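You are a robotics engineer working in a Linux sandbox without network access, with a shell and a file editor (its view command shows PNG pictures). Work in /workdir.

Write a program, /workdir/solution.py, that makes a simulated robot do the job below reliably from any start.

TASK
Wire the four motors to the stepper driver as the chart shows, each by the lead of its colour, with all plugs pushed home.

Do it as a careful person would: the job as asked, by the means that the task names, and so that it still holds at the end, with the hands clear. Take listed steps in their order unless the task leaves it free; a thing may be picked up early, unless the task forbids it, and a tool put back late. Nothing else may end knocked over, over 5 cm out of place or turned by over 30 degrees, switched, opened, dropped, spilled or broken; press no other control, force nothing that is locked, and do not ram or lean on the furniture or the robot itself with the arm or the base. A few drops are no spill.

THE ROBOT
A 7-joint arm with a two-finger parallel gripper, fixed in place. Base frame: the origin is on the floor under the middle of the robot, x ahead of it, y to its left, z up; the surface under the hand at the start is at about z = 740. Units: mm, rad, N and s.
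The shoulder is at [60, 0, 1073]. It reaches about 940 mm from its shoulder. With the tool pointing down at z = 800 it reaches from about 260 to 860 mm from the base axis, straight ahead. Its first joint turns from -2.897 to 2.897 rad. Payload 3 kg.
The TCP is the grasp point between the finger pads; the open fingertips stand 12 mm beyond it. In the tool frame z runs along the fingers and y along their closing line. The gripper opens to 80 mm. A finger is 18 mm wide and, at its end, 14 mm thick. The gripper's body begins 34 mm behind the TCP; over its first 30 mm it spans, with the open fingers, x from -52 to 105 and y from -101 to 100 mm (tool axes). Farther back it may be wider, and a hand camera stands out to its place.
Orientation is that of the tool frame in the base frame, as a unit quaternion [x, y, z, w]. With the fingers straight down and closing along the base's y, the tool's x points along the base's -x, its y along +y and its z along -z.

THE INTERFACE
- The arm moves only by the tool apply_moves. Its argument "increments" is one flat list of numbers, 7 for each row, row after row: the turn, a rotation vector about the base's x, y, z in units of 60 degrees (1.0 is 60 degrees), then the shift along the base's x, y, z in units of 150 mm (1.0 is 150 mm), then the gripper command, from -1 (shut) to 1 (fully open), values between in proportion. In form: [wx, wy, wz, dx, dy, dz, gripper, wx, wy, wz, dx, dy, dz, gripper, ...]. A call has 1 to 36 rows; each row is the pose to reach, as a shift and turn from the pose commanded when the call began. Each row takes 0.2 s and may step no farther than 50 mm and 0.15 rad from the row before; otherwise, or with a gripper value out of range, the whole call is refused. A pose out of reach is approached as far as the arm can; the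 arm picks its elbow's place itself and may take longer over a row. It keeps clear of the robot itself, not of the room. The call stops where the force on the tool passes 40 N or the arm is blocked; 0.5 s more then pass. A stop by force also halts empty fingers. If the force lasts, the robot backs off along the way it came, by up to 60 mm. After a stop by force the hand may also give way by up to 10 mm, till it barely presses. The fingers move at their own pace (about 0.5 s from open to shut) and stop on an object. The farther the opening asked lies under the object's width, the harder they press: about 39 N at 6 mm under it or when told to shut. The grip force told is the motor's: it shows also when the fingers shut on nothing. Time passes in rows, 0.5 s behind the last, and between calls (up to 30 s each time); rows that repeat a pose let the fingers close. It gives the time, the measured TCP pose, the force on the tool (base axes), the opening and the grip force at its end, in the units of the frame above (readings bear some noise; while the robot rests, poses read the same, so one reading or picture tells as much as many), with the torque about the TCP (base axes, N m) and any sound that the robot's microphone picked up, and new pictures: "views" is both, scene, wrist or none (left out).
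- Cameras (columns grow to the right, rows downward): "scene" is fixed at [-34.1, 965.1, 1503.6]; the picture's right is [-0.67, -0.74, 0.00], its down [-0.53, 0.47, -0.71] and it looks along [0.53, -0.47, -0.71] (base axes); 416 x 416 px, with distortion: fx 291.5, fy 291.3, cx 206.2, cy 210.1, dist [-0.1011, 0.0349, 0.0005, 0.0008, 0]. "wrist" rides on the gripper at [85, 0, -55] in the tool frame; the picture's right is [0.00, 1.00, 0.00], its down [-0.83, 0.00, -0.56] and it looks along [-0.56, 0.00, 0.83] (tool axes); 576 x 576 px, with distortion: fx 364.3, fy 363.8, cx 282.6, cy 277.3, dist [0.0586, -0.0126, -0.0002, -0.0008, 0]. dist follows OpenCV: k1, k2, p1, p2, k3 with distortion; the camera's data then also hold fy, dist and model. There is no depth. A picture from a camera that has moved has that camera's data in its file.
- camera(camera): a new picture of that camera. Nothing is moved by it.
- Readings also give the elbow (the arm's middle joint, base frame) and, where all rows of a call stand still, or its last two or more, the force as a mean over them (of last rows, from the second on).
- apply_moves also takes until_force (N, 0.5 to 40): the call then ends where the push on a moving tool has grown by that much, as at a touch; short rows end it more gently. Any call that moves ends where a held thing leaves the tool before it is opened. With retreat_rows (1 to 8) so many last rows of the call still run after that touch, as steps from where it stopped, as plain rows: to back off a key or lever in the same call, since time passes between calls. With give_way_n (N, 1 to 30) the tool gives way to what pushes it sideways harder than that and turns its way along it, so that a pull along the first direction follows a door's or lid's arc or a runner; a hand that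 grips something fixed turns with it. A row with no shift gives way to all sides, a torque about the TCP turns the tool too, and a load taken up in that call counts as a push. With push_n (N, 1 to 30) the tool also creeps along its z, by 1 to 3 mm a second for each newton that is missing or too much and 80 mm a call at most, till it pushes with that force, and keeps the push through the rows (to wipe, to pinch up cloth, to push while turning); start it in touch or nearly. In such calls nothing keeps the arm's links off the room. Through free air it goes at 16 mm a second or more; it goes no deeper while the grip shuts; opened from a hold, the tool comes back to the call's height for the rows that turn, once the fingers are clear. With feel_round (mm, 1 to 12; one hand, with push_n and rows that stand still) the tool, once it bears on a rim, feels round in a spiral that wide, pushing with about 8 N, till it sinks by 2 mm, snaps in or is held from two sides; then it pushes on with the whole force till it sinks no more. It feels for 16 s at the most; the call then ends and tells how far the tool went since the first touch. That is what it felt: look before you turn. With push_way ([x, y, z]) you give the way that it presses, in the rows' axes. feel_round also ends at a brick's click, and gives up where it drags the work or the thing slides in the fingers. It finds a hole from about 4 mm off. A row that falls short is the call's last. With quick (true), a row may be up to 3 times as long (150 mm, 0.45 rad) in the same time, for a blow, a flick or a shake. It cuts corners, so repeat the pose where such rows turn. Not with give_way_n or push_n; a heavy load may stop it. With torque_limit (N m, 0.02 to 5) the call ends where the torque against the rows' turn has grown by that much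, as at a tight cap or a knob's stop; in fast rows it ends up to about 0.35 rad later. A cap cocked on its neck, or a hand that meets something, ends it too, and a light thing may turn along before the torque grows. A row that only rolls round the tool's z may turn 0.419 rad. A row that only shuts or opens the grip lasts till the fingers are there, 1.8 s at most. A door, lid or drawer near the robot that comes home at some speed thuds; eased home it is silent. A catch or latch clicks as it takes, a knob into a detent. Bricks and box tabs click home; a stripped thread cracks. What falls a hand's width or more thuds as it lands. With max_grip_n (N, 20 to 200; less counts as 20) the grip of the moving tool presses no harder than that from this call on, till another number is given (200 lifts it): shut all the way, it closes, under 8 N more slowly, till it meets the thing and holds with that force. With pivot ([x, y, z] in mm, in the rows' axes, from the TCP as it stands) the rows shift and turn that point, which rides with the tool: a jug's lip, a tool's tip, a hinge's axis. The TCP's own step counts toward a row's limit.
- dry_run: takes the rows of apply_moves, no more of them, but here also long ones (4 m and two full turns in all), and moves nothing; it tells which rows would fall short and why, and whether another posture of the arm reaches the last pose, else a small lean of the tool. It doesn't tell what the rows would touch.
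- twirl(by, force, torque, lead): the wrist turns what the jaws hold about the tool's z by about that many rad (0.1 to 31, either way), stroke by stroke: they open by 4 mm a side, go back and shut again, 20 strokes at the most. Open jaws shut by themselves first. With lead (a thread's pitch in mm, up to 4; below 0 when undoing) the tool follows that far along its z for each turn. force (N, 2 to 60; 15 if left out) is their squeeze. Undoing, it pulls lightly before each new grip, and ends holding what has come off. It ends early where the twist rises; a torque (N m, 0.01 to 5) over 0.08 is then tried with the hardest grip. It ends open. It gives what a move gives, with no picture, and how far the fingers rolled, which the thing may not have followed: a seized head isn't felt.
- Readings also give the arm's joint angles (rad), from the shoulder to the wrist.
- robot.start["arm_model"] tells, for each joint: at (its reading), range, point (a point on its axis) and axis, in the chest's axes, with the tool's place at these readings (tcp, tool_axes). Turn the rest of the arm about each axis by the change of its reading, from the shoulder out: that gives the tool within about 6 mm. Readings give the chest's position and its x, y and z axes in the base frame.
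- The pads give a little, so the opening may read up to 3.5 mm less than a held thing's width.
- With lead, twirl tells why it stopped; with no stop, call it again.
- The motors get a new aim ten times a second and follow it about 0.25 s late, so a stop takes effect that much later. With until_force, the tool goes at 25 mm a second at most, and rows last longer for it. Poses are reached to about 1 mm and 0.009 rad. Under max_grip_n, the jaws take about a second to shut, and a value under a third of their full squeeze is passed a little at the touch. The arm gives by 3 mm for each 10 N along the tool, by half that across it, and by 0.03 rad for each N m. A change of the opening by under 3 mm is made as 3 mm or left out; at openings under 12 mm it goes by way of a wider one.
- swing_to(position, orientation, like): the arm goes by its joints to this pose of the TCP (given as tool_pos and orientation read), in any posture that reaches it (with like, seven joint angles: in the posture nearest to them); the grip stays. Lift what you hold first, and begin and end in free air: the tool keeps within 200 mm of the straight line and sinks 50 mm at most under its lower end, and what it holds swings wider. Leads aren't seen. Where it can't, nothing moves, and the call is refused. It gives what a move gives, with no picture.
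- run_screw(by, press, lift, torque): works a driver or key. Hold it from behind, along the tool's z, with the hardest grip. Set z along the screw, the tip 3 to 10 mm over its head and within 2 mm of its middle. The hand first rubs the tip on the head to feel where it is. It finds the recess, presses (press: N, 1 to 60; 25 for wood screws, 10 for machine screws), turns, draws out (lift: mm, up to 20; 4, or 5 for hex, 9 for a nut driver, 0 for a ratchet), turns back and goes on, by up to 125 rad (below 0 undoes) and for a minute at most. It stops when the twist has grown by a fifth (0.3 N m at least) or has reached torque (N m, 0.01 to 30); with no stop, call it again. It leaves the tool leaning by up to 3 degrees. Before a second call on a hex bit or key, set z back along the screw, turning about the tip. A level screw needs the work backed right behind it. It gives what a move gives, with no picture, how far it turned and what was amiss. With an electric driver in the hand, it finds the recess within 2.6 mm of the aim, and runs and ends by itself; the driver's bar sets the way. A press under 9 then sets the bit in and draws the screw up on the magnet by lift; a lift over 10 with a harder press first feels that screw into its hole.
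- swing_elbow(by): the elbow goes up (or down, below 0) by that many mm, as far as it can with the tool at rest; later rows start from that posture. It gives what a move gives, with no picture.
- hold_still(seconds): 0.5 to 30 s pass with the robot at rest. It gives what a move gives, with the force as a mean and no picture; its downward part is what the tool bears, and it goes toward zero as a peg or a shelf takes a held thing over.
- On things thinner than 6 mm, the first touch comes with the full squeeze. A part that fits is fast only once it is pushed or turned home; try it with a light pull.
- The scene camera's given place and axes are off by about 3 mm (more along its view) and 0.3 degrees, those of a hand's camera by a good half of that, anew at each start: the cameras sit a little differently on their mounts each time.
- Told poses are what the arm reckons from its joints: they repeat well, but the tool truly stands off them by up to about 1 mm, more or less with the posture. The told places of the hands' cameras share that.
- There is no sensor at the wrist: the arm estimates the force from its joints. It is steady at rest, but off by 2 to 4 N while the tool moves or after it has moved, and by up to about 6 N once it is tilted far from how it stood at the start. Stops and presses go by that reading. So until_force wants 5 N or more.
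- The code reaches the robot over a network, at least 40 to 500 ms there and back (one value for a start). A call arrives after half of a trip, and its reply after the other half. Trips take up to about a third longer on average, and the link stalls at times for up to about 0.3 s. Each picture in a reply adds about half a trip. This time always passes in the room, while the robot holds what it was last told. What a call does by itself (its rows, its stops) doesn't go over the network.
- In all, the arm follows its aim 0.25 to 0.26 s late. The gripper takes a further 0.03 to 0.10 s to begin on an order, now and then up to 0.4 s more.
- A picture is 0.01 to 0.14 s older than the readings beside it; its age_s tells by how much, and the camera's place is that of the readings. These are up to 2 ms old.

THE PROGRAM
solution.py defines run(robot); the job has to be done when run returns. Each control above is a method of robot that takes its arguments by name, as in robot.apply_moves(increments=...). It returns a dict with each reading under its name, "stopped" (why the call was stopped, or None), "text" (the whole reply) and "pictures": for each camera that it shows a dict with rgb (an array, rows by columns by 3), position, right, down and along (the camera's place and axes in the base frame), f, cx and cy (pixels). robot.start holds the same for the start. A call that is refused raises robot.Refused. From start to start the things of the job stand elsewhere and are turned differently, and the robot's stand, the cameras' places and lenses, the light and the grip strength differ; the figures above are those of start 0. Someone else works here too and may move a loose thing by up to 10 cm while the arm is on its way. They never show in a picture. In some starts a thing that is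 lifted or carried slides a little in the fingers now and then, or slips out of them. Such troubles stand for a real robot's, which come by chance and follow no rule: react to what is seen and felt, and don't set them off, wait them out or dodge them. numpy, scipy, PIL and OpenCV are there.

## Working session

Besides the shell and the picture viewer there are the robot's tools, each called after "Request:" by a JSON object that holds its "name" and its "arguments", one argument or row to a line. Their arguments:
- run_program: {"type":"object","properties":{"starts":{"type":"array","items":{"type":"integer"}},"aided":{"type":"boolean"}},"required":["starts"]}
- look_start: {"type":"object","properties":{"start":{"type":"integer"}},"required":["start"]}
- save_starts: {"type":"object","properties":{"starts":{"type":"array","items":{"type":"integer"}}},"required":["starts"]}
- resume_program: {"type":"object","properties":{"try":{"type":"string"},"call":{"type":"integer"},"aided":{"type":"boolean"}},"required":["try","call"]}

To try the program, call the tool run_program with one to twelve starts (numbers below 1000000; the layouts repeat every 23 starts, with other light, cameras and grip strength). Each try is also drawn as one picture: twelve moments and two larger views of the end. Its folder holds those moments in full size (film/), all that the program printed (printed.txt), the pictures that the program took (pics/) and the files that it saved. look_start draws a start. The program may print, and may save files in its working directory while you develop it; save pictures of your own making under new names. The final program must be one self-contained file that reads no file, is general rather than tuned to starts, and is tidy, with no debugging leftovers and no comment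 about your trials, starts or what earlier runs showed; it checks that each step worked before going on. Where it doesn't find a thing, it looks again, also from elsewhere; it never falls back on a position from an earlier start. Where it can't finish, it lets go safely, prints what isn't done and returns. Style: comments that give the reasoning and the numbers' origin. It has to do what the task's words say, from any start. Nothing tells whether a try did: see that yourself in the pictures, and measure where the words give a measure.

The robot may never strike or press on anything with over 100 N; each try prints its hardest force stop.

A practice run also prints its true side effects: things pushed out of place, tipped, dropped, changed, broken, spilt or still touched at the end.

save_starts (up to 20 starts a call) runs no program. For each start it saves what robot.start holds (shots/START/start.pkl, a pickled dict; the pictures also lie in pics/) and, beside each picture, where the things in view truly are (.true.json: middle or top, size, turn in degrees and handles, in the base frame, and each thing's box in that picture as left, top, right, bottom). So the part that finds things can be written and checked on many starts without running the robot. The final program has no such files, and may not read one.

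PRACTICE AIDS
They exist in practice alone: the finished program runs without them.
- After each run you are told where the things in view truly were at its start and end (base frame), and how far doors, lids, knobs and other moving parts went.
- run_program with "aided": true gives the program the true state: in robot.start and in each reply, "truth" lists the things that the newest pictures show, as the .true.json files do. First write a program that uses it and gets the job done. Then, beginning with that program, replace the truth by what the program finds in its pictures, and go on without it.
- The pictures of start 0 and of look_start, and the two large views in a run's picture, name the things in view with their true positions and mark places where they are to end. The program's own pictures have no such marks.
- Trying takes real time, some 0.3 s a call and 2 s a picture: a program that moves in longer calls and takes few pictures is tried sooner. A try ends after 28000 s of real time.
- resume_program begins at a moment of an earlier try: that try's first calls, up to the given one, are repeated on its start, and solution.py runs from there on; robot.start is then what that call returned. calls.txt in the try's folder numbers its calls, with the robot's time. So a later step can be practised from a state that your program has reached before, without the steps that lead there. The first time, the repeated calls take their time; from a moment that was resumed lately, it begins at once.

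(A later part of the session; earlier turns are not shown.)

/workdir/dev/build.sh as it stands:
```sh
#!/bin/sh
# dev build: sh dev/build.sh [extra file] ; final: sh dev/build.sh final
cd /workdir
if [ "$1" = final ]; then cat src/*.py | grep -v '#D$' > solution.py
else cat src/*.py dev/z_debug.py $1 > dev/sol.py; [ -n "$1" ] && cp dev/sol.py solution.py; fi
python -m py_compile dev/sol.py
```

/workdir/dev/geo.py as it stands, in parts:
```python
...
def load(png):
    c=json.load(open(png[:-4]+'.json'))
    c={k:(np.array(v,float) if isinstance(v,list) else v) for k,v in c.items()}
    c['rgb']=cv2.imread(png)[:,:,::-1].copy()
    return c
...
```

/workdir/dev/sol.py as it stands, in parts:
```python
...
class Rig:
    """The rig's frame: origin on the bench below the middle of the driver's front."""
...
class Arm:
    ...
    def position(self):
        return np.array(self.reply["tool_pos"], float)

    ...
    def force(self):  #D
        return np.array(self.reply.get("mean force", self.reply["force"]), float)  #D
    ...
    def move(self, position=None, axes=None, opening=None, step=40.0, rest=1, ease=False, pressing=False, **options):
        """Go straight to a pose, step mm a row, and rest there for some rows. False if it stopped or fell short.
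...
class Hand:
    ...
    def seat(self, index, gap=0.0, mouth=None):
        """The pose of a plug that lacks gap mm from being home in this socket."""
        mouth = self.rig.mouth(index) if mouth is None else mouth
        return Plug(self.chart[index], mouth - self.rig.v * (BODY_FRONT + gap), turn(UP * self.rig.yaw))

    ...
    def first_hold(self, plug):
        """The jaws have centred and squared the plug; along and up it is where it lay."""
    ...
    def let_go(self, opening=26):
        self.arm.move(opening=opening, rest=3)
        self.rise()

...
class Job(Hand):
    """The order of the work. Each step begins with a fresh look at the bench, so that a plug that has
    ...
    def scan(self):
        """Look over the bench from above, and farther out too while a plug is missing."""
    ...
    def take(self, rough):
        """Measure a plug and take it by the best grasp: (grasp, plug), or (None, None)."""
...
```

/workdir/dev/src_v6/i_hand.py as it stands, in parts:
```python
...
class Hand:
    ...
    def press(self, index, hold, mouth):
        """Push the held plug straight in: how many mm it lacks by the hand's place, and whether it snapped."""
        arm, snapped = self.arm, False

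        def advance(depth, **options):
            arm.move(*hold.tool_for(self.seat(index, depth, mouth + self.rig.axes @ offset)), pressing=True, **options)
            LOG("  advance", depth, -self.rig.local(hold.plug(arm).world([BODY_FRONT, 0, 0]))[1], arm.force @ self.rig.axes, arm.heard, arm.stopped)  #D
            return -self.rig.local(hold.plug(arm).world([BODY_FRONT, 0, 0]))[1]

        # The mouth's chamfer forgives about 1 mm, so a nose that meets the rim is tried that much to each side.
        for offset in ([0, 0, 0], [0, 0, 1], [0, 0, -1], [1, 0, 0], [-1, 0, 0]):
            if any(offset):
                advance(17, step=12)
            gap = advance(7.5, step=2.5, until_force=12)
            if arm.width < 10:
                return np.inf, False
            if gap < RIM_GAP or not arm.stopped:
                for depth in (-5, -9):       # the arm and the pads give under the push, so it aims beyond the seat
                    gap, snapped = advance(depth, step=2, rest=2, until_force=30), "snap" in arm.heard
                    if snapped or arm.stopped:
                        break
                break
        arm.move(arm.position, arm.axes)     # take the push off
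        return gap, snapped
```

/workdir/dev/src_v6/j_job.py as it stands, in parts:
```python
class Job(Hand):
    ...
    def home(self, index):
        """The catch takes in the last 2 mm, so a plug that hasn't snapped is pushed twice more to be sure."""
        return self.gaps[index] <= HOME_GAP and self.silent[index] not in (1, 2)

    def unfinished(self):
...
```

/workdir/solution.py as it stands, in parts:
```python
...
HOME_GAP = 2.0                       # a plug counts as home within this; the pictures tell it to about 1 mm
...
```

```bash
cd /workdir && cut -c1-150 runs/025_start308/log.txt | grep -vE "joints|hover|measured" | awk '$1>88'
```

```text
  92.2 scan 3 [inf inf inf inf inf inf inf inf] [] [[r -90 -98 12] [r -17 -86 12] [g 78 -96 6] [g 148 -84 6] [b 194 -148 24] [b 258 -115 24] [y -343 -
  92.2 CONNECT red 0 0 
  98.7   grasp [0.00 back 3.50 tip 2.00 open 30 twist 0.00 True]
 107.8   shut 14.2 44.1 [0.19 -0.20 -0.01]
 107.8   hold [0.52 0.21 1.65] -0.66 0.79 122
 112.9   hold [0.51 -0.30 -0.03] -0.68 0.86 123
 112.9   mouth [0.07 -0.00 -0.34]
 116.2   advance 7.50 8.45 [-0.30 -3.82 0.80]  None
 118.6   advance -5 -1.00 [-0.14 -13.7 3.50] snap None
 122.9   seated 0 -0.45 1.00
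 130.8 scan 3 [1.21 inf inf inf inf inf inf inf] [] [[r -24 -82 -47] [g 77 -97 12] [g 149 -86 6] [b 194 -148 24] [b 257 -114 24] [y -343 -170 12] [y -
 130.8 CONNECT red 0 3 
 137.2   grasp [1.50 back 7.00 tip 2.00 open 30 twist 0.00 True]
 145.7   shut 14.0 44.0 [-0.50 0.12 -0.01]
 145.7   hold [3.44 0.09 -0.92] 1.66 0.77 128
 150.5   hold [-0.10 -0.27 0.14] 0.84 0.89 128
 150.5   mouth None
 154.0   advance 7.50 7.88 [-0.65 -2.47 1.70]  None
 156.5   advance -5 0.88 [0.92 -19.0 3.39]  None
 158.1   advance -9 -1.59 [0.52 -22.3 5.33]  None
 162.3   seated 3 1.77 1.00
 170.7 scan 3 [1.15 inf inf 1.82 inf inf inf inf] [] [[g 77 -97 12] [g 149 -85 6] [b 194 -147 24] [b 258 -114 24] [y -343 -170 12] [y -284 -171 12]]
 170.7 RESEAT 3
 177.0   grasp [0.00 back 3.50 tip 26.7 open 30 twist 0.00 True]
 184.9   shut 14.2 44.3 [0.19 0.34 0.55]
 184.9   hold [-0.01 -0.15 0.84] -0.39 0.90 120
 186.5   advance 7.50 6.42 [-1.18 4.46 2.70]  None
 188.9   advance -5 -0.12 [-0.54 -14.4 7.35]  None
 190.5   advance -9 -0.30 [-0.27 -25.2 10.5]  None
 194.8   seated 3 0.54 1.00
 203.1 scan 3 [0.83 inf inf 0.40 inf inf inf inf] [] [[g 78 -96 6] [g 149 -86 6] [b 194 -148 24] [b 257 -114 24] [y -343 -171 12] [y -284 -171 12]]
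 203.1 RESEAT 3
 209.0   grasp [0.00 back 3.50 tip 26.8 open 30 twist 0.00 True]
 216.7   shut 14.2 44.0 [-0.00 0.07 -0.24]
 216.7   hold [0.43 0.14 0.31] -0.03 0.89 122
 218.5   advance 7.50 6.90 [-1.76 2.76 1.40]  None
 220.9   advance -5 -0.36 [-2.03 -15.4 4.84]  None
 222.6   advance -9 -0.49 [-1.95 -28.1 8.26]  None
 226.8   seated 3 0.77 1.00
 235.3 scan 3 [1.11 inf inf 0.95 inf inf inf inf] [] [[g 77 -97 12] [g 149 -85 6] [b 194 -148 24] [b 258 -114 24] [y -343 -171 12] [y -284 -171 12]]
 235.3 CONNECT green 0 1 
 241.2   grasp [0.00 back 3.50 tip 2.00 open 30 twist 0.00 True]
 250.7   shut 14.1 44.0 [-0.21 -0.06 0.39]
 250.7   hold [0.00 0.27 1.79] 0.17 0.84 121
 256.4   hold [0.17 -0.16 0.08] -1.05 0.85 121
 256.4   mouth [-0.05 -0.00 -0.49]
 259.8   advance 7.50 8.36 [-0.23 -5.02 -1.60]  None
 262.2   advance -5 -0.71 [1.57 -14.8 2.23] snap None
 266.5   seated 1 -0.18 0.99
 274.5 scan 3 [1.24 1.10 inf 0.65 inf inf inf inf] [g>r] [[g 103 -91 -60] [b 194 -147 24] [b 258 -114 24] [y -343 -170 12] [y -284 -170 12]]
 274.5 CONNECT green 0 2 
 281.5   grasp [2.00 back 2.10 tip 2.00 open 26 twist 11.5 True]
 290.3   shut 14.2 44.6 [0.16 -0.21 -0.01]
 290.3   hold [0.14 -0.03 1.11] 0.60 0.82 118
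 295.4   hold [0.70 0.03 0.08] 0.30 0.94 118
 295.4   mouth None
 298.7   advance 7.50 8.78 [-1.01 -4.95 1.20]  None
 301.1   advance -5 -0.93 [-0.24 -14.7 3.75] snap None
 305.3   seated 2 0.90 1.00
 313.5 scan 3 [0.89 0.90 1.10 0.87 inf inf inf inf] [g>r] [[b 194 -147 24] [b 258 -115 24] [y -344 -170 12] [y -284 -170 12]]
 313.5 CONNECT blue 0 4 
 319.1   grasp [0.00 back 3.50 tip 2.00 open 30 twist 0.00 True]
 327.3   shut 14.2 43.8 [-0.15 -0.62 -0.21]
 327.3   hold [0.97 0.00 1.03] -0.06 0.75 125
 332.4   hold [0.44 0.05 0.26] -0.67 0.88 127
 332.4   mouth [-0.20 0.00 -0.92]
 335.7   advance 7.50 8.18 [-0.31 -5.51 2.00]  None
 338.1   advance -5 -1.32 [-0.84 -13.9 4.12] snap None
 342.4   seated 4 1.12 1.00
 350.8 scan 3 [1.21 1.00 1.21 0.91 0.74 inf inf inf] [g>r] [[b 251 -106 -47] [y -343 -170 12] [y -284 -170 12]]
 350.8 CONNECT blue 0 6 
 358.6   grasp [0.00 back 3.50 tip 2.00 open 30 twist 0.00 True]
 368.1   shut 14.1 43.9 [-0.13 -0.14 -0.11]
 368.1   hold [0.69 0.31 1.15] -1.87 0.79 123
 373.0   hold [0.59 -0.06 0.16] 0.37 0.81 124
 373.0   mouth [0.17 -0.00 -0.30]
 376.4   advance 7.50 8.85 [-1.29 -4.38 0.00]  None
 378.4   advance -5 -0.24 [0.93 2.75 -0.90] snap stopped in row 7: the force on the tool changed by as much as was asked; the commanded pose now lies 
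 383.1   seated 6 1.69 1.00
 396.7   close look 6 1.91 0.99
 396.7 scan 3 [0.82 0.87 1.13 0.68 0.56 inf 2.95 inf] [g>r] [[y -343 -170 12] [y -284 -170 12]]
 396.7 CONNECT yellow 0 5 hoist
 402.5   grasp [0.00 back 3.50 tip 2.00 open 30 twist 0.00 True]
 410.9   shut 14.2 44.2 [-0.37 -0.09 -0.41]
 410.9   hold [-0.09 0.14 1.07] -0.66 0.75 123
 435.1   hold [0.15 -0.36 -0.11] 0.75 0.85 123
 435.1   mouth [0.39 0.00 -0.59]
 438.5   advance 7.50 7.68 [0.19 -4.60 0.40]  None
 440.9   advance -5 0.16 [-1.95 -20.7 4.57] snap None
 445.2   seated 5 1.68 1.00
 459.4   close look 6 2.45 0.99
 461.1   close again 6 2.45 0.89
 461.1 scan 3 [1.30 0.68 1.58 1.11 1.25 1.09 3.30 inf] [y>b g>r] [[y 321 -74 -47]]
 461.1 RESEAT 6
 464.8   grasp [0.00 back 3.50 tip 24.8 open 30 twist 0.00 True]
 473.0   shut 14.2 43.7 [-0.36 -0.24 0.16]
 473.0   hold [1.20 0.06 0.59] 1.00 0.84 126
 474.7   advance 7.50 6.40 [0.37 3.32 -0.20]  None
 477.1   advance -5 -0.46 [-0.87 -16.7 0.77]  None
 478.7   advance -9 -0.56 [-2.52 -30.9 3.94]  None
 483.4   seated 6 0.79 1.00
 497.9   close look 6 1.47 1.00
 497.9 scan 3 [1.65 1.77 1.82 1.39 1.42 1.61 2.43 inf] [y>b g>r] [[y 322 -73 -47]]
 497.9 RESEAT 6
 501.5   grasp [0.00 back 3.50 tip 25.7 open 30 twist 0.00 True]
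 509.8   shut 14.2 44.3 [-0.31 0.22 -0.05]
 509.8   hold [1.16 -0.11 0.35] -0.27 0.82 125
 511.7   advance 7.50 6.90 [0.43 2.26 0.30]  None
 514.1   advance -5 -0.26 [-2.65 -16.7 0.92]  None
 515.7   advance -9 -0.38 [-4.28 -27.6 3.09]  None
 520.0   seated 6 1.03 1.00
 534.0   close look 6 1.18 1.00
 534.0 scan 3 [1.46 1.44 1.60 1.14 1.21 1.22 2.36 inf] [y>b g>r] [[y 320 -74 -47]]
 534.0 RESEAT 6
 537.6   grasp [0.00 back 3.50 tip 25.3 open 30 twist 0.00 True]
 545.7   shut 14.1 43.9 [0.41 0.36 -0.02]
 545.7   hold [0.91 -0.14 0.93] -1.33 0.85 125
 547.6   advance 7.50 7.56 [-1.05 1.63 -0.20]  None
 550.0   advance -5 -0.25 [-1.47 -11.7 0.23]  None
 551.6   advance -9 -0.36 [-3.95 -24.1 2.91]  None
 555.9   seated 6 0.83 1.00
 569.5   close look 6 1.28 1.00
 569.5 scan 3 [1.36 1.24 1.57 1.09 1.32 1.46 2.78 inf] [y>b g>r] [[y 320 -74 -47]]
 569.5 CONNECT yellow 0 7 
 574.1   grasp [0.00 back 3.50 tip 2.00 open 30 twist 0.00 True]
 583.0   shut 14.1 44.1 [-0.38 0.15 -0.31]
 583.0   hold [-0.61 0.27 1.17] -0.85 0.75 119
 588.0   hold [0.27 -0.26 -0.19] -0.78 0.86 119
 588.0   mouth [0.54 -0.00 -1.01]
 591.4   advance 7.50 8.16 [1.19 -3.19 -1.10]  None
 593.8   advance -5 1.01 [-3.77 -18.4 1.13] snap None
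 598.0   seated 7 1.98 1.00
 605.5   UNWOUND [0.77 0.32 0.04 1.78 -0.01 1.43 0.02]
 608.1   close look 7 0.91 1.00
 608.1   close look 6 0.48 0.99
 610.4   close look 5 0.49 1.00
 610.4   close look 4 0.14 1.00
 612.3   close look 3 -0.41 1.00
 612.3   close look 2 -0.27 1.00
 614.6   close look 1 -0.40 1.00
 614.6   close look 0 -0.39 0.99
```

```bash
cd /workdir && awk '$2>150 && $2<196' runs/025_start308/calls.txt | cut -c1-200; grep -c snap runs/025_start308/calls.txt; for r in runs/01[479]_start* runs/02[2345]_start*; do n=$(grep -c 'snap' $r/log.txt); [ $n != 8 ] && echo "$r $n"; done
```

```text
68 150.5 s apply_moves
69 152.4 s apply_moves
70 154.0 s apply_moves
71 156.5 s apply_moves
72 158.1 s apply_moves
73 159.1 s apply_moves
74 160.7 s apply_moves
75 162.3 s apply_moves
76 163.3 s apply_moves
77 165.7 s apply_moves
78 168.2 s apply_moves
79 170.7 s apply_moves
80 175.2 s apply_moves
81 177.0 s apply_moves
82 179.9 s apply_moves
83 181.1 s apply_moves
84 183.3 s apply_moves
85 184.9 s apply_moves
86 186.5 s apply_moves
87 188.9 s apply_moves
88 190.5 s apply_moves
89 191.5 s apply_moves
90 193.1 s apply_moves
91 194.8 s apply_moves
92 195.8 s apply_moves
0
runs/017_start66 6
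runs/019_start87 7
runs/025_start308 7
```

```bash
cd /workdir && cat dev/mkresume.sh dev/r_resume.py dev/r_none.py; awk '$2>220 && $2<238' runs/025_start308/calls.txt
```

```text
#!/bin/sh
# sh dev/mkresume.sh 017_start66 time [extra]: build a program that goes on from a moment; prints the call number
cat > dev/r_resume.py <<P


def run(robot):
    import pickle
    if 'wrist' not in robot.start.get('pictures',{}): robot.start=robot.apply_moves(increments=[0,0,0,0,0,0,1],views='wrist')
    job=Job(robot); _JOB[0]=job
    o,y,job.mount,job.wood=pickle.load(open('/workdir/runs/$1/keep.pkl','rb'))['cal']; job.rig=Rig(o,y); job.chart=(0,1,1,0,2,3,2,3)
    KEEP('cal',(o,y,job.mount,job.wood))
    job.work(); job.withdraw(); TOP(job,'end'); print(job.gaps)
P
[ -n "$3" ] && cat $3 >> dev/r_resume.py
sh dev/build.sh dev/r_resume.py
awk -v t=$2 '$2>t-4 && $2<t+2' runs/$1/calls.txt


def run(robot):
    import pickle
    if 'wrist' not in robot.start.get('pictures',{}): robot.start=robot.apply_moves(increments=[0,0,0,0,0,0,1],views='wrist')
    job=Job(robot); _JOB[0]=job
    o,y,job.mount,job.wood=pickle.load(open('/workdir/runs/019_start87/keep.pkl','rb'))['cal']; job.rig=Rig(o,y); job.chart=(0,1,1,0,2,3,2,3)
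    KEEP('cal',(o,y,job.mount,job.wood))
    job.work(); job.withdraw(); TOP(job,'end'); print(job.gaps)
_LIMIT[0]=930
_unf=Job.unfinished
Job.unfinished=lambda self:[c for c in _unf(self) if c!=3]

103 220.9 s apply_moves
104 222.6 s apply_moves
105 223.6 s apply_moves
106 225.2 s apply_moves
107 226.8 s apply_moves
108 227.9 s apply_moves
109 230.3 s apply_moves
110 232.8 s apply_moves
111 235.3 s apply_moves
```

```bash
cd /workdir && cat > dev/r_pull.py <<'EOF'


def run(robot):
    import pickle
    if 'wrist' not in robot.start.get('pictures',{}): robot.start=robot.apply_moves(increments=[0,0,0,0,0,0,1],views='wrist')
    job=Job(robot); _JOB[0]=job
    o,y,job.mount,job.wood=pickle.load(open('/workdir/runs/025_start308/keep.pkl','rb'))['cal']; job.rig=Rig(o,y); job.chart=(0,1,1,0,2,3,2,3)
    job.order=[0,1,2,3]; job.gaps[[0,3]]=0.5
    job.scan(); arm=job.arm; rig=job.rig
    for index in (3,0):
        grasp,plug=job.take(job.seat(index,0.5))
        hold=job.first_hold(plug); p0=arm.position.copy()
        for d in (0,1,2,3,4,5,7,9):
            arm.move(p0-d*rig.v,rest=3,pressing=True)
            print(index,'pull',d,np.round((arm.position-p0)@rig.axes,2),np.round(arm.force@rig.axes,1),arm.heard,arm.stopped)
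        for d in (7,5,4,3,2,1,0,-1,-2,-3,-4):
            arm.move(p0-d*rig.v,rest=3,pressing=True)
            print(index,'push',d,np.round((arm.position-p0)@rig.axes,2),np.round(arm.force@rig.axes,1),arm.heard,arm.stopped)
        arm.move(arm.position,arm.axes); job.let_go()
EOF
sh dev/build.sh dev/r_pull.py
```

```text
(no output)
```

Request:
{"name": "resume_program", "arguments": {
  "try": "025_start308",
  "call": 111
}}

```text
start 308: the program ran to its end; ended at 333 s after 59 calls; force stops 0; side effects: none; picture: runs/026_start308/film.png
truly, at the start (base frame, mm): motor lead middle [363.0, 366.0, 743.0]; lead plug middle [403.0, 487.0, 747.0], turned -35.0 degrees; lead plug middle [462.0, 445.0, 747.0], turned -35.0 degrees; motor lead middle [479.0, 251.0, 743.0]; lead plug middle [522.0, 371.0, 747.0], turned -36.0 degrees; lead plug middle [580.0, 329.0, 747.0], turned -36.0 degrees; motor lead middle [564.0, 126.0, 743.0]; lead plug middle [567.0, 254.0, 747.0], turned -18.0 degrees; lead plug middle [636.0, 232.0, 747.0], turned -18.0 degrees; motor lead middle [203.0, 400.0, 742.0]; lead plug middle [235.0, 523.0, 747.0], turned -31.0 degrees; lead plug middle [297.0, 486.0, 747.0], turned -31.0 degrees
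truly, at the end (base frame, mm): motor lead middle [346.0, 516.0, 756.0]; lead plug middle [332.0, 679.0, 772.0], turned -45.0 degrees; motor lead middle [479.0, 251.0, 743.0]; lead plug middle [522.0, 371.0, 747.0], turned -36.0 degrees; lead plug middle [580.0, 329.0, 747.0], turned -36.0 degrees; motor lead middle [564.0, 126.0, 743.0]; lead plug middle [567.0, 254.0, 747.0], turned -18.0 degrees; lead plug middle [636.0, 232.0, 747.0], turned -18.0 degrees; motor lead middle [121.0, 496.0, 742.0]; lead plug middle [172.0, 617.0, 747.0], turned -32.0 degrees; lead plug middle [215.0, 574.0, 747.0], turned -36.0 degrees; gearbox leaflet middle [517.0, 726.0, 508.0], turned -45.0 degrees
truly, parts that move: stapler arm turns from 0 (shut) to 9 (open) degrees: -0 at the start, -0 to -0 on the way, -0 at the end
3 pull 0 [0. 0. 0.] [-0.8  0.5  0.2]  None
3 pull 1 [0. 0. 0.] [-0.8  0.5  0.2]  None
3 pull 2 [-0.07 -0.07  0.  ] [-0.   4.8  0.1]  None
3 pull 3 [-0.07 -0.07  0.  ] [-0.3  7.8  0.1]  None
3 pull 4 [-0.07 -0.92  0.1 ] [-0.9  8.5  0.1]  None
3 pull 5 [-0.08 -1.77  0.  ] [-1.   8.1  0.1]  None
3 pull 7 [-0.31 -6.22  0.3 ] [0.4 4.1 1.4]  None
3 pull 9 [-0.38 -7.56  0.2 ] [0.9 4.5 0.4]  None
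3 push 7 [-0.38 -7.42  0.2 ] [ 0.9 -0.5  1.4]  None
3 push 5 [-0.52 -6.15  0.1 ] [ 1.  -4.6  2.2]  None
3 push 4 [-0.45 -6.08  0.1 ] [ 0.5 -5.2  2.3]  None
3 push 3 [-0.52 -5.44  0.1 ] [ 0.4 -8.1  2.9]  None
3 push 2 [-0.44 -4.81  0.4 ] [ -0.  -10.1   3.6]  None
3 push 1 [-0.44 -4.52  0.4 ] [  0.1 -11.9   4.1]  None
3 push 0 [-0.57 -1.98  0.3 ] [ 0.2 -8.2  1.9]  None
3 push -1 [-0.57 -1.41  0.3 ] [ 0.5 -7.6  1.8]  None
3 push -2 [-0.21 -0.35  0.5 ] [ 0.4 -7.9  2. ]  None
3 push -3 [-0.21  0.07  0.5 ] [ 0.2 -8.6  2.6]  None
3 push -4 [-0.21  0.07  0.5 ] [  0.8 -12.1   3.6]  None
0 pull 0 [0. 0. 0.] [-0.5 -1.   1.6]  None
0 pull 1 [ 0.07 -0.07 -0.1 ] [-2.   2.6  1.5]  None
0 pull 2 [ 0.07 -0.07 -0.1 ] [-1.8  5.8  1.6]  None
0 pull 3 [ 0.07 -0.07 -0.1 ] [-1.7  5.9  1.5]  None
0 pull 4 [ 0.28 -0.57 -0.3 ] [-2.1  6.5  1.4]  None
0 pull 5 [ 0.56 -2.41 -0.3 ] [-1.7  7.1  2.3]  None
0 pull 7 [ 0.12 -6.22 -0.2 ] [-0.   1.9  1.6]  None
0 pull 9 [-0.03 -7.92 -0.3 ] [0.2 3.9 1.5]  None
0 push 7 [ 0.04 -7.85 -0.3 ] [ 1.2 -0.8  2.5]  None
0 push 5 [ 0.12 -6.22 -0.1 ] [ 3.  -4.6  2.6]  None
0 push 4 [ 0.19 -6.01  0.  ] [ 2.6 -5.7  2.7]  None
0 push 3 [ 0.05 -5.59  0.  ] [ 2.3 -7.6  3. ]  None
0 push 2 [-0.02 -4.95  0.  ] [  2.4 -10.4   3.5]  None
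0 push 1 [-0.16 -4.67 -0.2 ] [  2.5 -11.6   3.7]  None
0 push 0 [-0.02 -4.1  -0.2 ] [  1.5 -12.9   4.4]  None
0 push -1 [ 0.05 -4.03 -0.1 ] [  1.6 -14.    4.6]  None
0 push -2 [ 0.14 -0.57  0.  ] [ 2.6 -8.4  2.3]  None
0 push -3 [ 0.07 -0.07  0.  ] [ 2.6 -8.5  2.3]  None
0 push -4 [0.07 0.07 0.  ] [  3.7 -12.2   3.4]  None
```

```bash
cd /workdir && python - <<'EOF'
import glob,re,numpy as np
rows=[]
for r in sorted(glob.glob('runs/019_start*')+glob.glob('runs/02[2345]_start*')):
    L=open(r+'/log.txt').read().split('\n')
    for i,l in enumerate(L):
        m=re.search(r'advance (\S+) (\S+) \[(\S+) (\S+) (\S+)\] snap (.{4})',l)
        if m:
            s=re.search(r'seated (\d) (\S+)',L[i+1]); idx=s.group(1)
            fin=[float(x.split()[4]) for x in L if 'close look '+idx in x]
            rows.append((-float(m.group(4)),float(m.group(1)),float(m.group(2)),float(s.group(2)),fin[-1],m.group(6),r[5:],idx))
rows.sort()
print(len(rows),np.percentile([x[0] for x in rows],[1,5,25,50,75,95]))
for x in rows[:40]: print(x)
a=np.array([x[:5] for x in rows]); print(np.percentile(a[:,4],[1,5,25,50,75,95,99,100]))
for x in sorted(rows,key=lambda x:-x[4])[:10]: print(x)
EOF
```

```text
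478 [ 7.6378  9.211  11.4    13.3    15.075  18.2   ]
(-2.75, -5.0, -0.24, 1.69, 0.48, 'stop', '025_start308', '6')
(7.0, -5.0, -1.58, 0.37, -0.29, 'None', '023_start225', '7')
(7.31, -5.0, -2.32, 0.37, -0.08, 'None', '024_start305', '2')
(7.4, -5.0, -1.79, -0.86, -1.21, 'None', '025_start310', '0')
(7.53, -5.0, -2.81, -1.03, -0.73, 'None', '025_start321', '6')
(7.67, -5.0, -3.14, -1.09, -1.18, 'None', '025_start321', '7')
(7.92, -5.0, -2.06, -0.27, -0.72, 'None', '025_start310', '2')
(7.94, -5.0, -2.28, -0.13, -0.16, 'None', '023_start161', '3')
(7.99, -5.0, -1.72, 0.44, 0.3, 'None', '023_start225', '2')
(8.23, -5.0, -2.3, 0.04, -0.32, 'None', '023_start202', '5')
(8.59, -5.0, -2.44, -0.39, -0.64, 'None', '022_start115', '6')
(8.61, -5.0, -2.5, 0.71, -0.07, 'None', '024_start304', '2')
(8.7, -5.0, -2.91, -0.25, -0.69, 'None', '022_start156', '4')
(8.7, -5.0, -2.43, -0.53, -0.64, 'None', '023_start202', '6')
(8.71, -5.0, -2.59, 0.08, 0.15, 'None', '022_start92', '6')
(8.8, -5.0, -1.96, -0.67, -0.55, 'None', '019_start73', '7')
(8.91, -5.0, -2.08, 0.22, -0.52, 'None', '023_start104', '5')
(8.92, -5.0, -1.97, 0.26, -0.19, 'None', '025_start306', '4')
(8.95, -5.0, -1.18, 1.24, 0.34, 'None', '019_start69', '5')
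(8.99, -5.0, -2.22, 1.34, 0.48, 'None', '022_start117', '4')
(9.01, -5.0, -2.63, 0.49, -0.24, 'None', '022_start92', '3')
(9.07, -5.0, -1.35, -0.21, -0.5, 'None', '024_start301', '1')
(9.09, -5.0, -1.13, 0.36, -0.43, 'None', '025_start309', '4')
(9.16, -5.0, -3.11, -0.96, -1.57, 'None', '023_start161', '7')
(9.22, -5.0, -2.25, -0.84, -0.61, 'None', '019_start80', '1')
(9.22, -5.0, -2.19, -0.81, -0.51, 'None', '025_start306', '1')
(9.24, -5.0, -2.67, -0.41, -0.36, 'None', '022_start117', '6')
(9.24, -5.0, -2.05, -0.56, -0.57, 'None', '022_start115', '7')
(9.28, -5.0, -2.27, -1.61, -1.49, 'None', '022_start156', '0')
(9.33, -5.0, -1.93, 0.12, -0.45, 'None', '019_start70', '4')
(9.35, -5.0, -2.27, -0.49, -0.99, 'None', '023_start161', '4')
(9.37, -5.0, -2.47, -0.87, -0.63, 'None', '022_start112', '1')
(9.37, -5.0, -2.3, -0.53, -0.93, 'None', '024_start324', '2')
(9.4, -5.0, -3.07, -0.07, -0.55, 'None', '023_start202', '4')
(9.41, -5.0, -2.61, -0.51, -0.31, 'None', '022_start130', '2')
(9.41, -5.0, -2.6, 0.49, 0.18, 'None', '022_start117', '7')
(9.44, -5.0, -1.72, 0.63, -0.11, 'None', '019_start69', '2')
(9.47, -5.0, -0.78, 0.01, -0.41, 'None', '023_start202', '2')
(9.49, -5.0, -1.4, -0.19, -0.13, 'None', '024_start304', '6')
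(9.61, -5.0, -2.15, -0.63, -0.61, 'None', '025_start315', '1')
[-1.3753 -0.843  -0.5    -0.28   -0.06    0.3     0.7407  1.08  ]
(13.1, -5.0, -0.37, 0.4, 1.08, 'None', '022_start133', '6')
(18.4, -5.0, 1.01, 1.98, 0.91, 'None', '025_start308', '7')
(18.6, -5.0, -0.58, 0.02, 0.86, 'None', '019_start71', '1')
(16.1, -5.0, -0.69, -0.22, 0.82, 'None', '019_start71', '0')
(18.2, -5.0, 0.11, 2.63, 0.81, 'None', '019_start71', '5')
(14.4, -5.0, -1.56, -0.35, 0.72, 'None', '023_start248', '3')
(14.4, -5.0, -2.21, 0.31, 0.58, 'None', '024_start319', '5')
(9.72, -5.0, -2.35, -0.1, 0.55, 'None', '019_start81', '6')
(13.2, -5.0, -1.39, -0.04, 0.55, 'None', '019_start71', '6')
(13.7, -5.0, -0.86, 0.49, 0.55, 'None', '019_start81', '7')
```

```bash
cd /workdir && python - <<'EOF'
def sub(f,a,b):
    s=open(f).read(); assert s.count(a)==1,(f,a,s.count(a)); open(f,'w').write(s.replace(a,b))
sub('src/i_hand.py','''                for depth in (-5, -9):       # the arm and the pads give under the push, so it aims beyond the seat
                    gap, snapped = advance(depth, step=2, rest=2, until_force=30), "snap" in arm.heard
                    if snapped or arm.stopped:
                        break
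                break
''','''                # The arm and the pads give 1 mm for 3 N, so aiming 8 mm beyond the seat ends at about 22 N,
                # well over the 14 N that the catch takes.
                gap, snapped = advance(-8, step=2, rest=2, until_force=30), "snap" in arm.heard
                break
''')
sub('src/j_job.py','''        """The catch takes in the last 2 mm, so a plug that hasn't snapped is pushed twice more to be sure."""
        return self.gaps[index] <= HOME_GAP and self.silent[index] not in (1, 2)
''','''        """A plug that went in without a snap may have slid in the fingers, so it is pushed once more to be sure."""
        return self.gaps[index] <= HOME_GAP and self.silent[index] != 1
''')
EOF
sh dev/build.sh final; python -m py_compile solution.py && echo ok; awk 'length>120{print FILENAME": "FNR": "length}' solution.py; grep -nE "LOG|SHOW|KEEP|MAP\(|TOP\(|_JOB|#D|open\(|pickle|COLOURS" solution.py; python -m pyflakes solution.py 2>&1 | head; wc -l solution.py
python - <<'EOF'
import ast,re
s=open('/workdir/solution.py').read(); t=ast.parse(s)
names=set()
for n in ast.walk(t):
    if isinstance(n,(ast.FunctionDef,ast.ClassDef)): names.add(n.name)
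    if isinstance(n,ast.Name) and isinstance(n.ctx,ast.Store): names.add(n.id)
    if isinstance(n,ast.Attribute) and isinstance(n.ctx,ast.Store): names.add(n.attr)
    if isinstance(n,ast.arg): names.add(n.arg)
print([n for n in names if len(re.findall(r'\b'+n+r'\b',s))<2])
import builtins
loads={n.id for n in ast.walk(t) if isinstance(n,ast.Name) and isinstance(n.ctx,ast.Load)}
print(loads-names-set(dir(builtins)))
EOF
grep -n "def hoist" -A 32 solution.py; grep -n "def lift_aside" -A 26 solution.py
```

```text
ok
python3.13: No module named pyflakes
1453 solution.py
['run']
{'cv2', 'Rotation', 'least_squares', 'refusal', 'np'}
1025:    def hoist(self, far, near, side=1):
1026-        """Lift a lead by its left plug (side -1: its right one) till it hangs free, and lay it out as a U from
1027-        the place far to near.
1028-
1029-        The hanging plug comes to lie pointing against the hand's way, so the hand first moves away from the
1030-        rig and then turns round. It sinks as fast as it moves on, so the cable neither piles up nor drags.
1031-        A lead that falls springs back into a U 200 mm long, so the way keeps well inside the bench's edges.
1032-        """
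1033-        rig = self.rig
1034-        if not self.lift_off():
1035-            return False
1036-        top = rig.world([np.clip(rig.local(self.arm.position)[0], -200, 200), -115, 0])
1037-        away = side * np.interp(side * (far[0] - near[0]), [70, 230], [170, 125])       # a wide U has slanting legs
1038-        wrist = wrist_turn(rig.world([*far, 0]), rig.yaw)
1039-        yaw = rig.yaw + np.radians(np.clip(wrist + away, -105, 190) - wrist)
1040-        landing = rig.world([*far, 0]) + 40 * heading(yaw)
1041-        drawn = landing + 120 * heading(yaw)
1042-        bend = rig.world([near[0] + 15 * side, rig.local(drawn)[1] - 15, 0])
1043-        # Facing the robot, the hand leans the other way: that brings the wrist nearer and within reach.
1044-        route = [(top, HANG_H + 60, rig.yaw, GRIP_PITCH), (landing, HANG_H + 60, yaw, -8), (landing, HANG_H, yaw, -8),
1045-                 (drawn, HANG_H - 105, yaw, 0), (bend, 180, (rig.yaw + yaw) / 2, GRIP_PITCH),
1046-                 (rig.world([*near, 0]), CARRY_H, rig.yaw, GRIP_PITCH)]
1047-        for leg, (point, height, facing, pitch) in enumerate(route):
1048-            self.travel(np.r_[point[:2], BENCH_Z + height], tool_axes(facing, pitch),
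1049-                        step=38 if leg < 2 else 25, ease=leg < 2, rest=3 if leg == 1 else 0)
1050-            if not self.still_holding():
1051-                return False
1052-        return True
1053-
1054-    def let_go(self, opening=26):
1055-        self.arm.move(opening=opening, rest=3)
1056-        self.rise()
1057-
1295:    def lift_aside(self, colour, lower):
1296-        """Lift a whole lead off the one below it."""
1297-        plugs = self.loose(colour)
1298-        near, far = self.free_pair(colour, self.places(plugs), lower)
1299-        # Lifted by an end that soon runs under the other lead, it would turn that one over.
1300-        k = np.argmax(self.bench.on_top(colour, lower, self.places(plugs))) if self.hooked(lower, colour) else 0
1301-        k = (k + self.misses[colour]) % 2
1302-        if k:                                # this way round, the wrist turns only far enough for a wide U
1303-            near = np.array([max(far[0], LAYING_AREA[0][0] + 230), far[1]])
1304-            far = near - [230, 0]
1305-        self.lifts[colour] += 1
1306-        rough = plugs[k]
1307-        grasp, _ = self.take(rough)
1308-        if grasp is None:
1309-            return
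1310-        if grasp.on_cable or grasp.reversed:
1311-            self.lay_aside(grasp, rough)
1312-        elif self.hoist(far, near, -1 if k else 1):
1313-            self.put_down(grasp, near)
1314-        else:
1315-            self.let_go()
1316-
1317-    def pins(self, upper, lower):
1318-        """Whether a lead lies on another one close to its plug, and is free to be lifted off."""
1319-        return ((upper, lower) in self.bench.crossings and not self.bench.covered(upper) and self.lifts[upper] < 3
1320-                and len(self.loose(upper)) == 2 and len(self.loose(lower)) > 0
1321-                and self.bench.distance(upper, self.places(self.loose(lower))).min() < 50)
```

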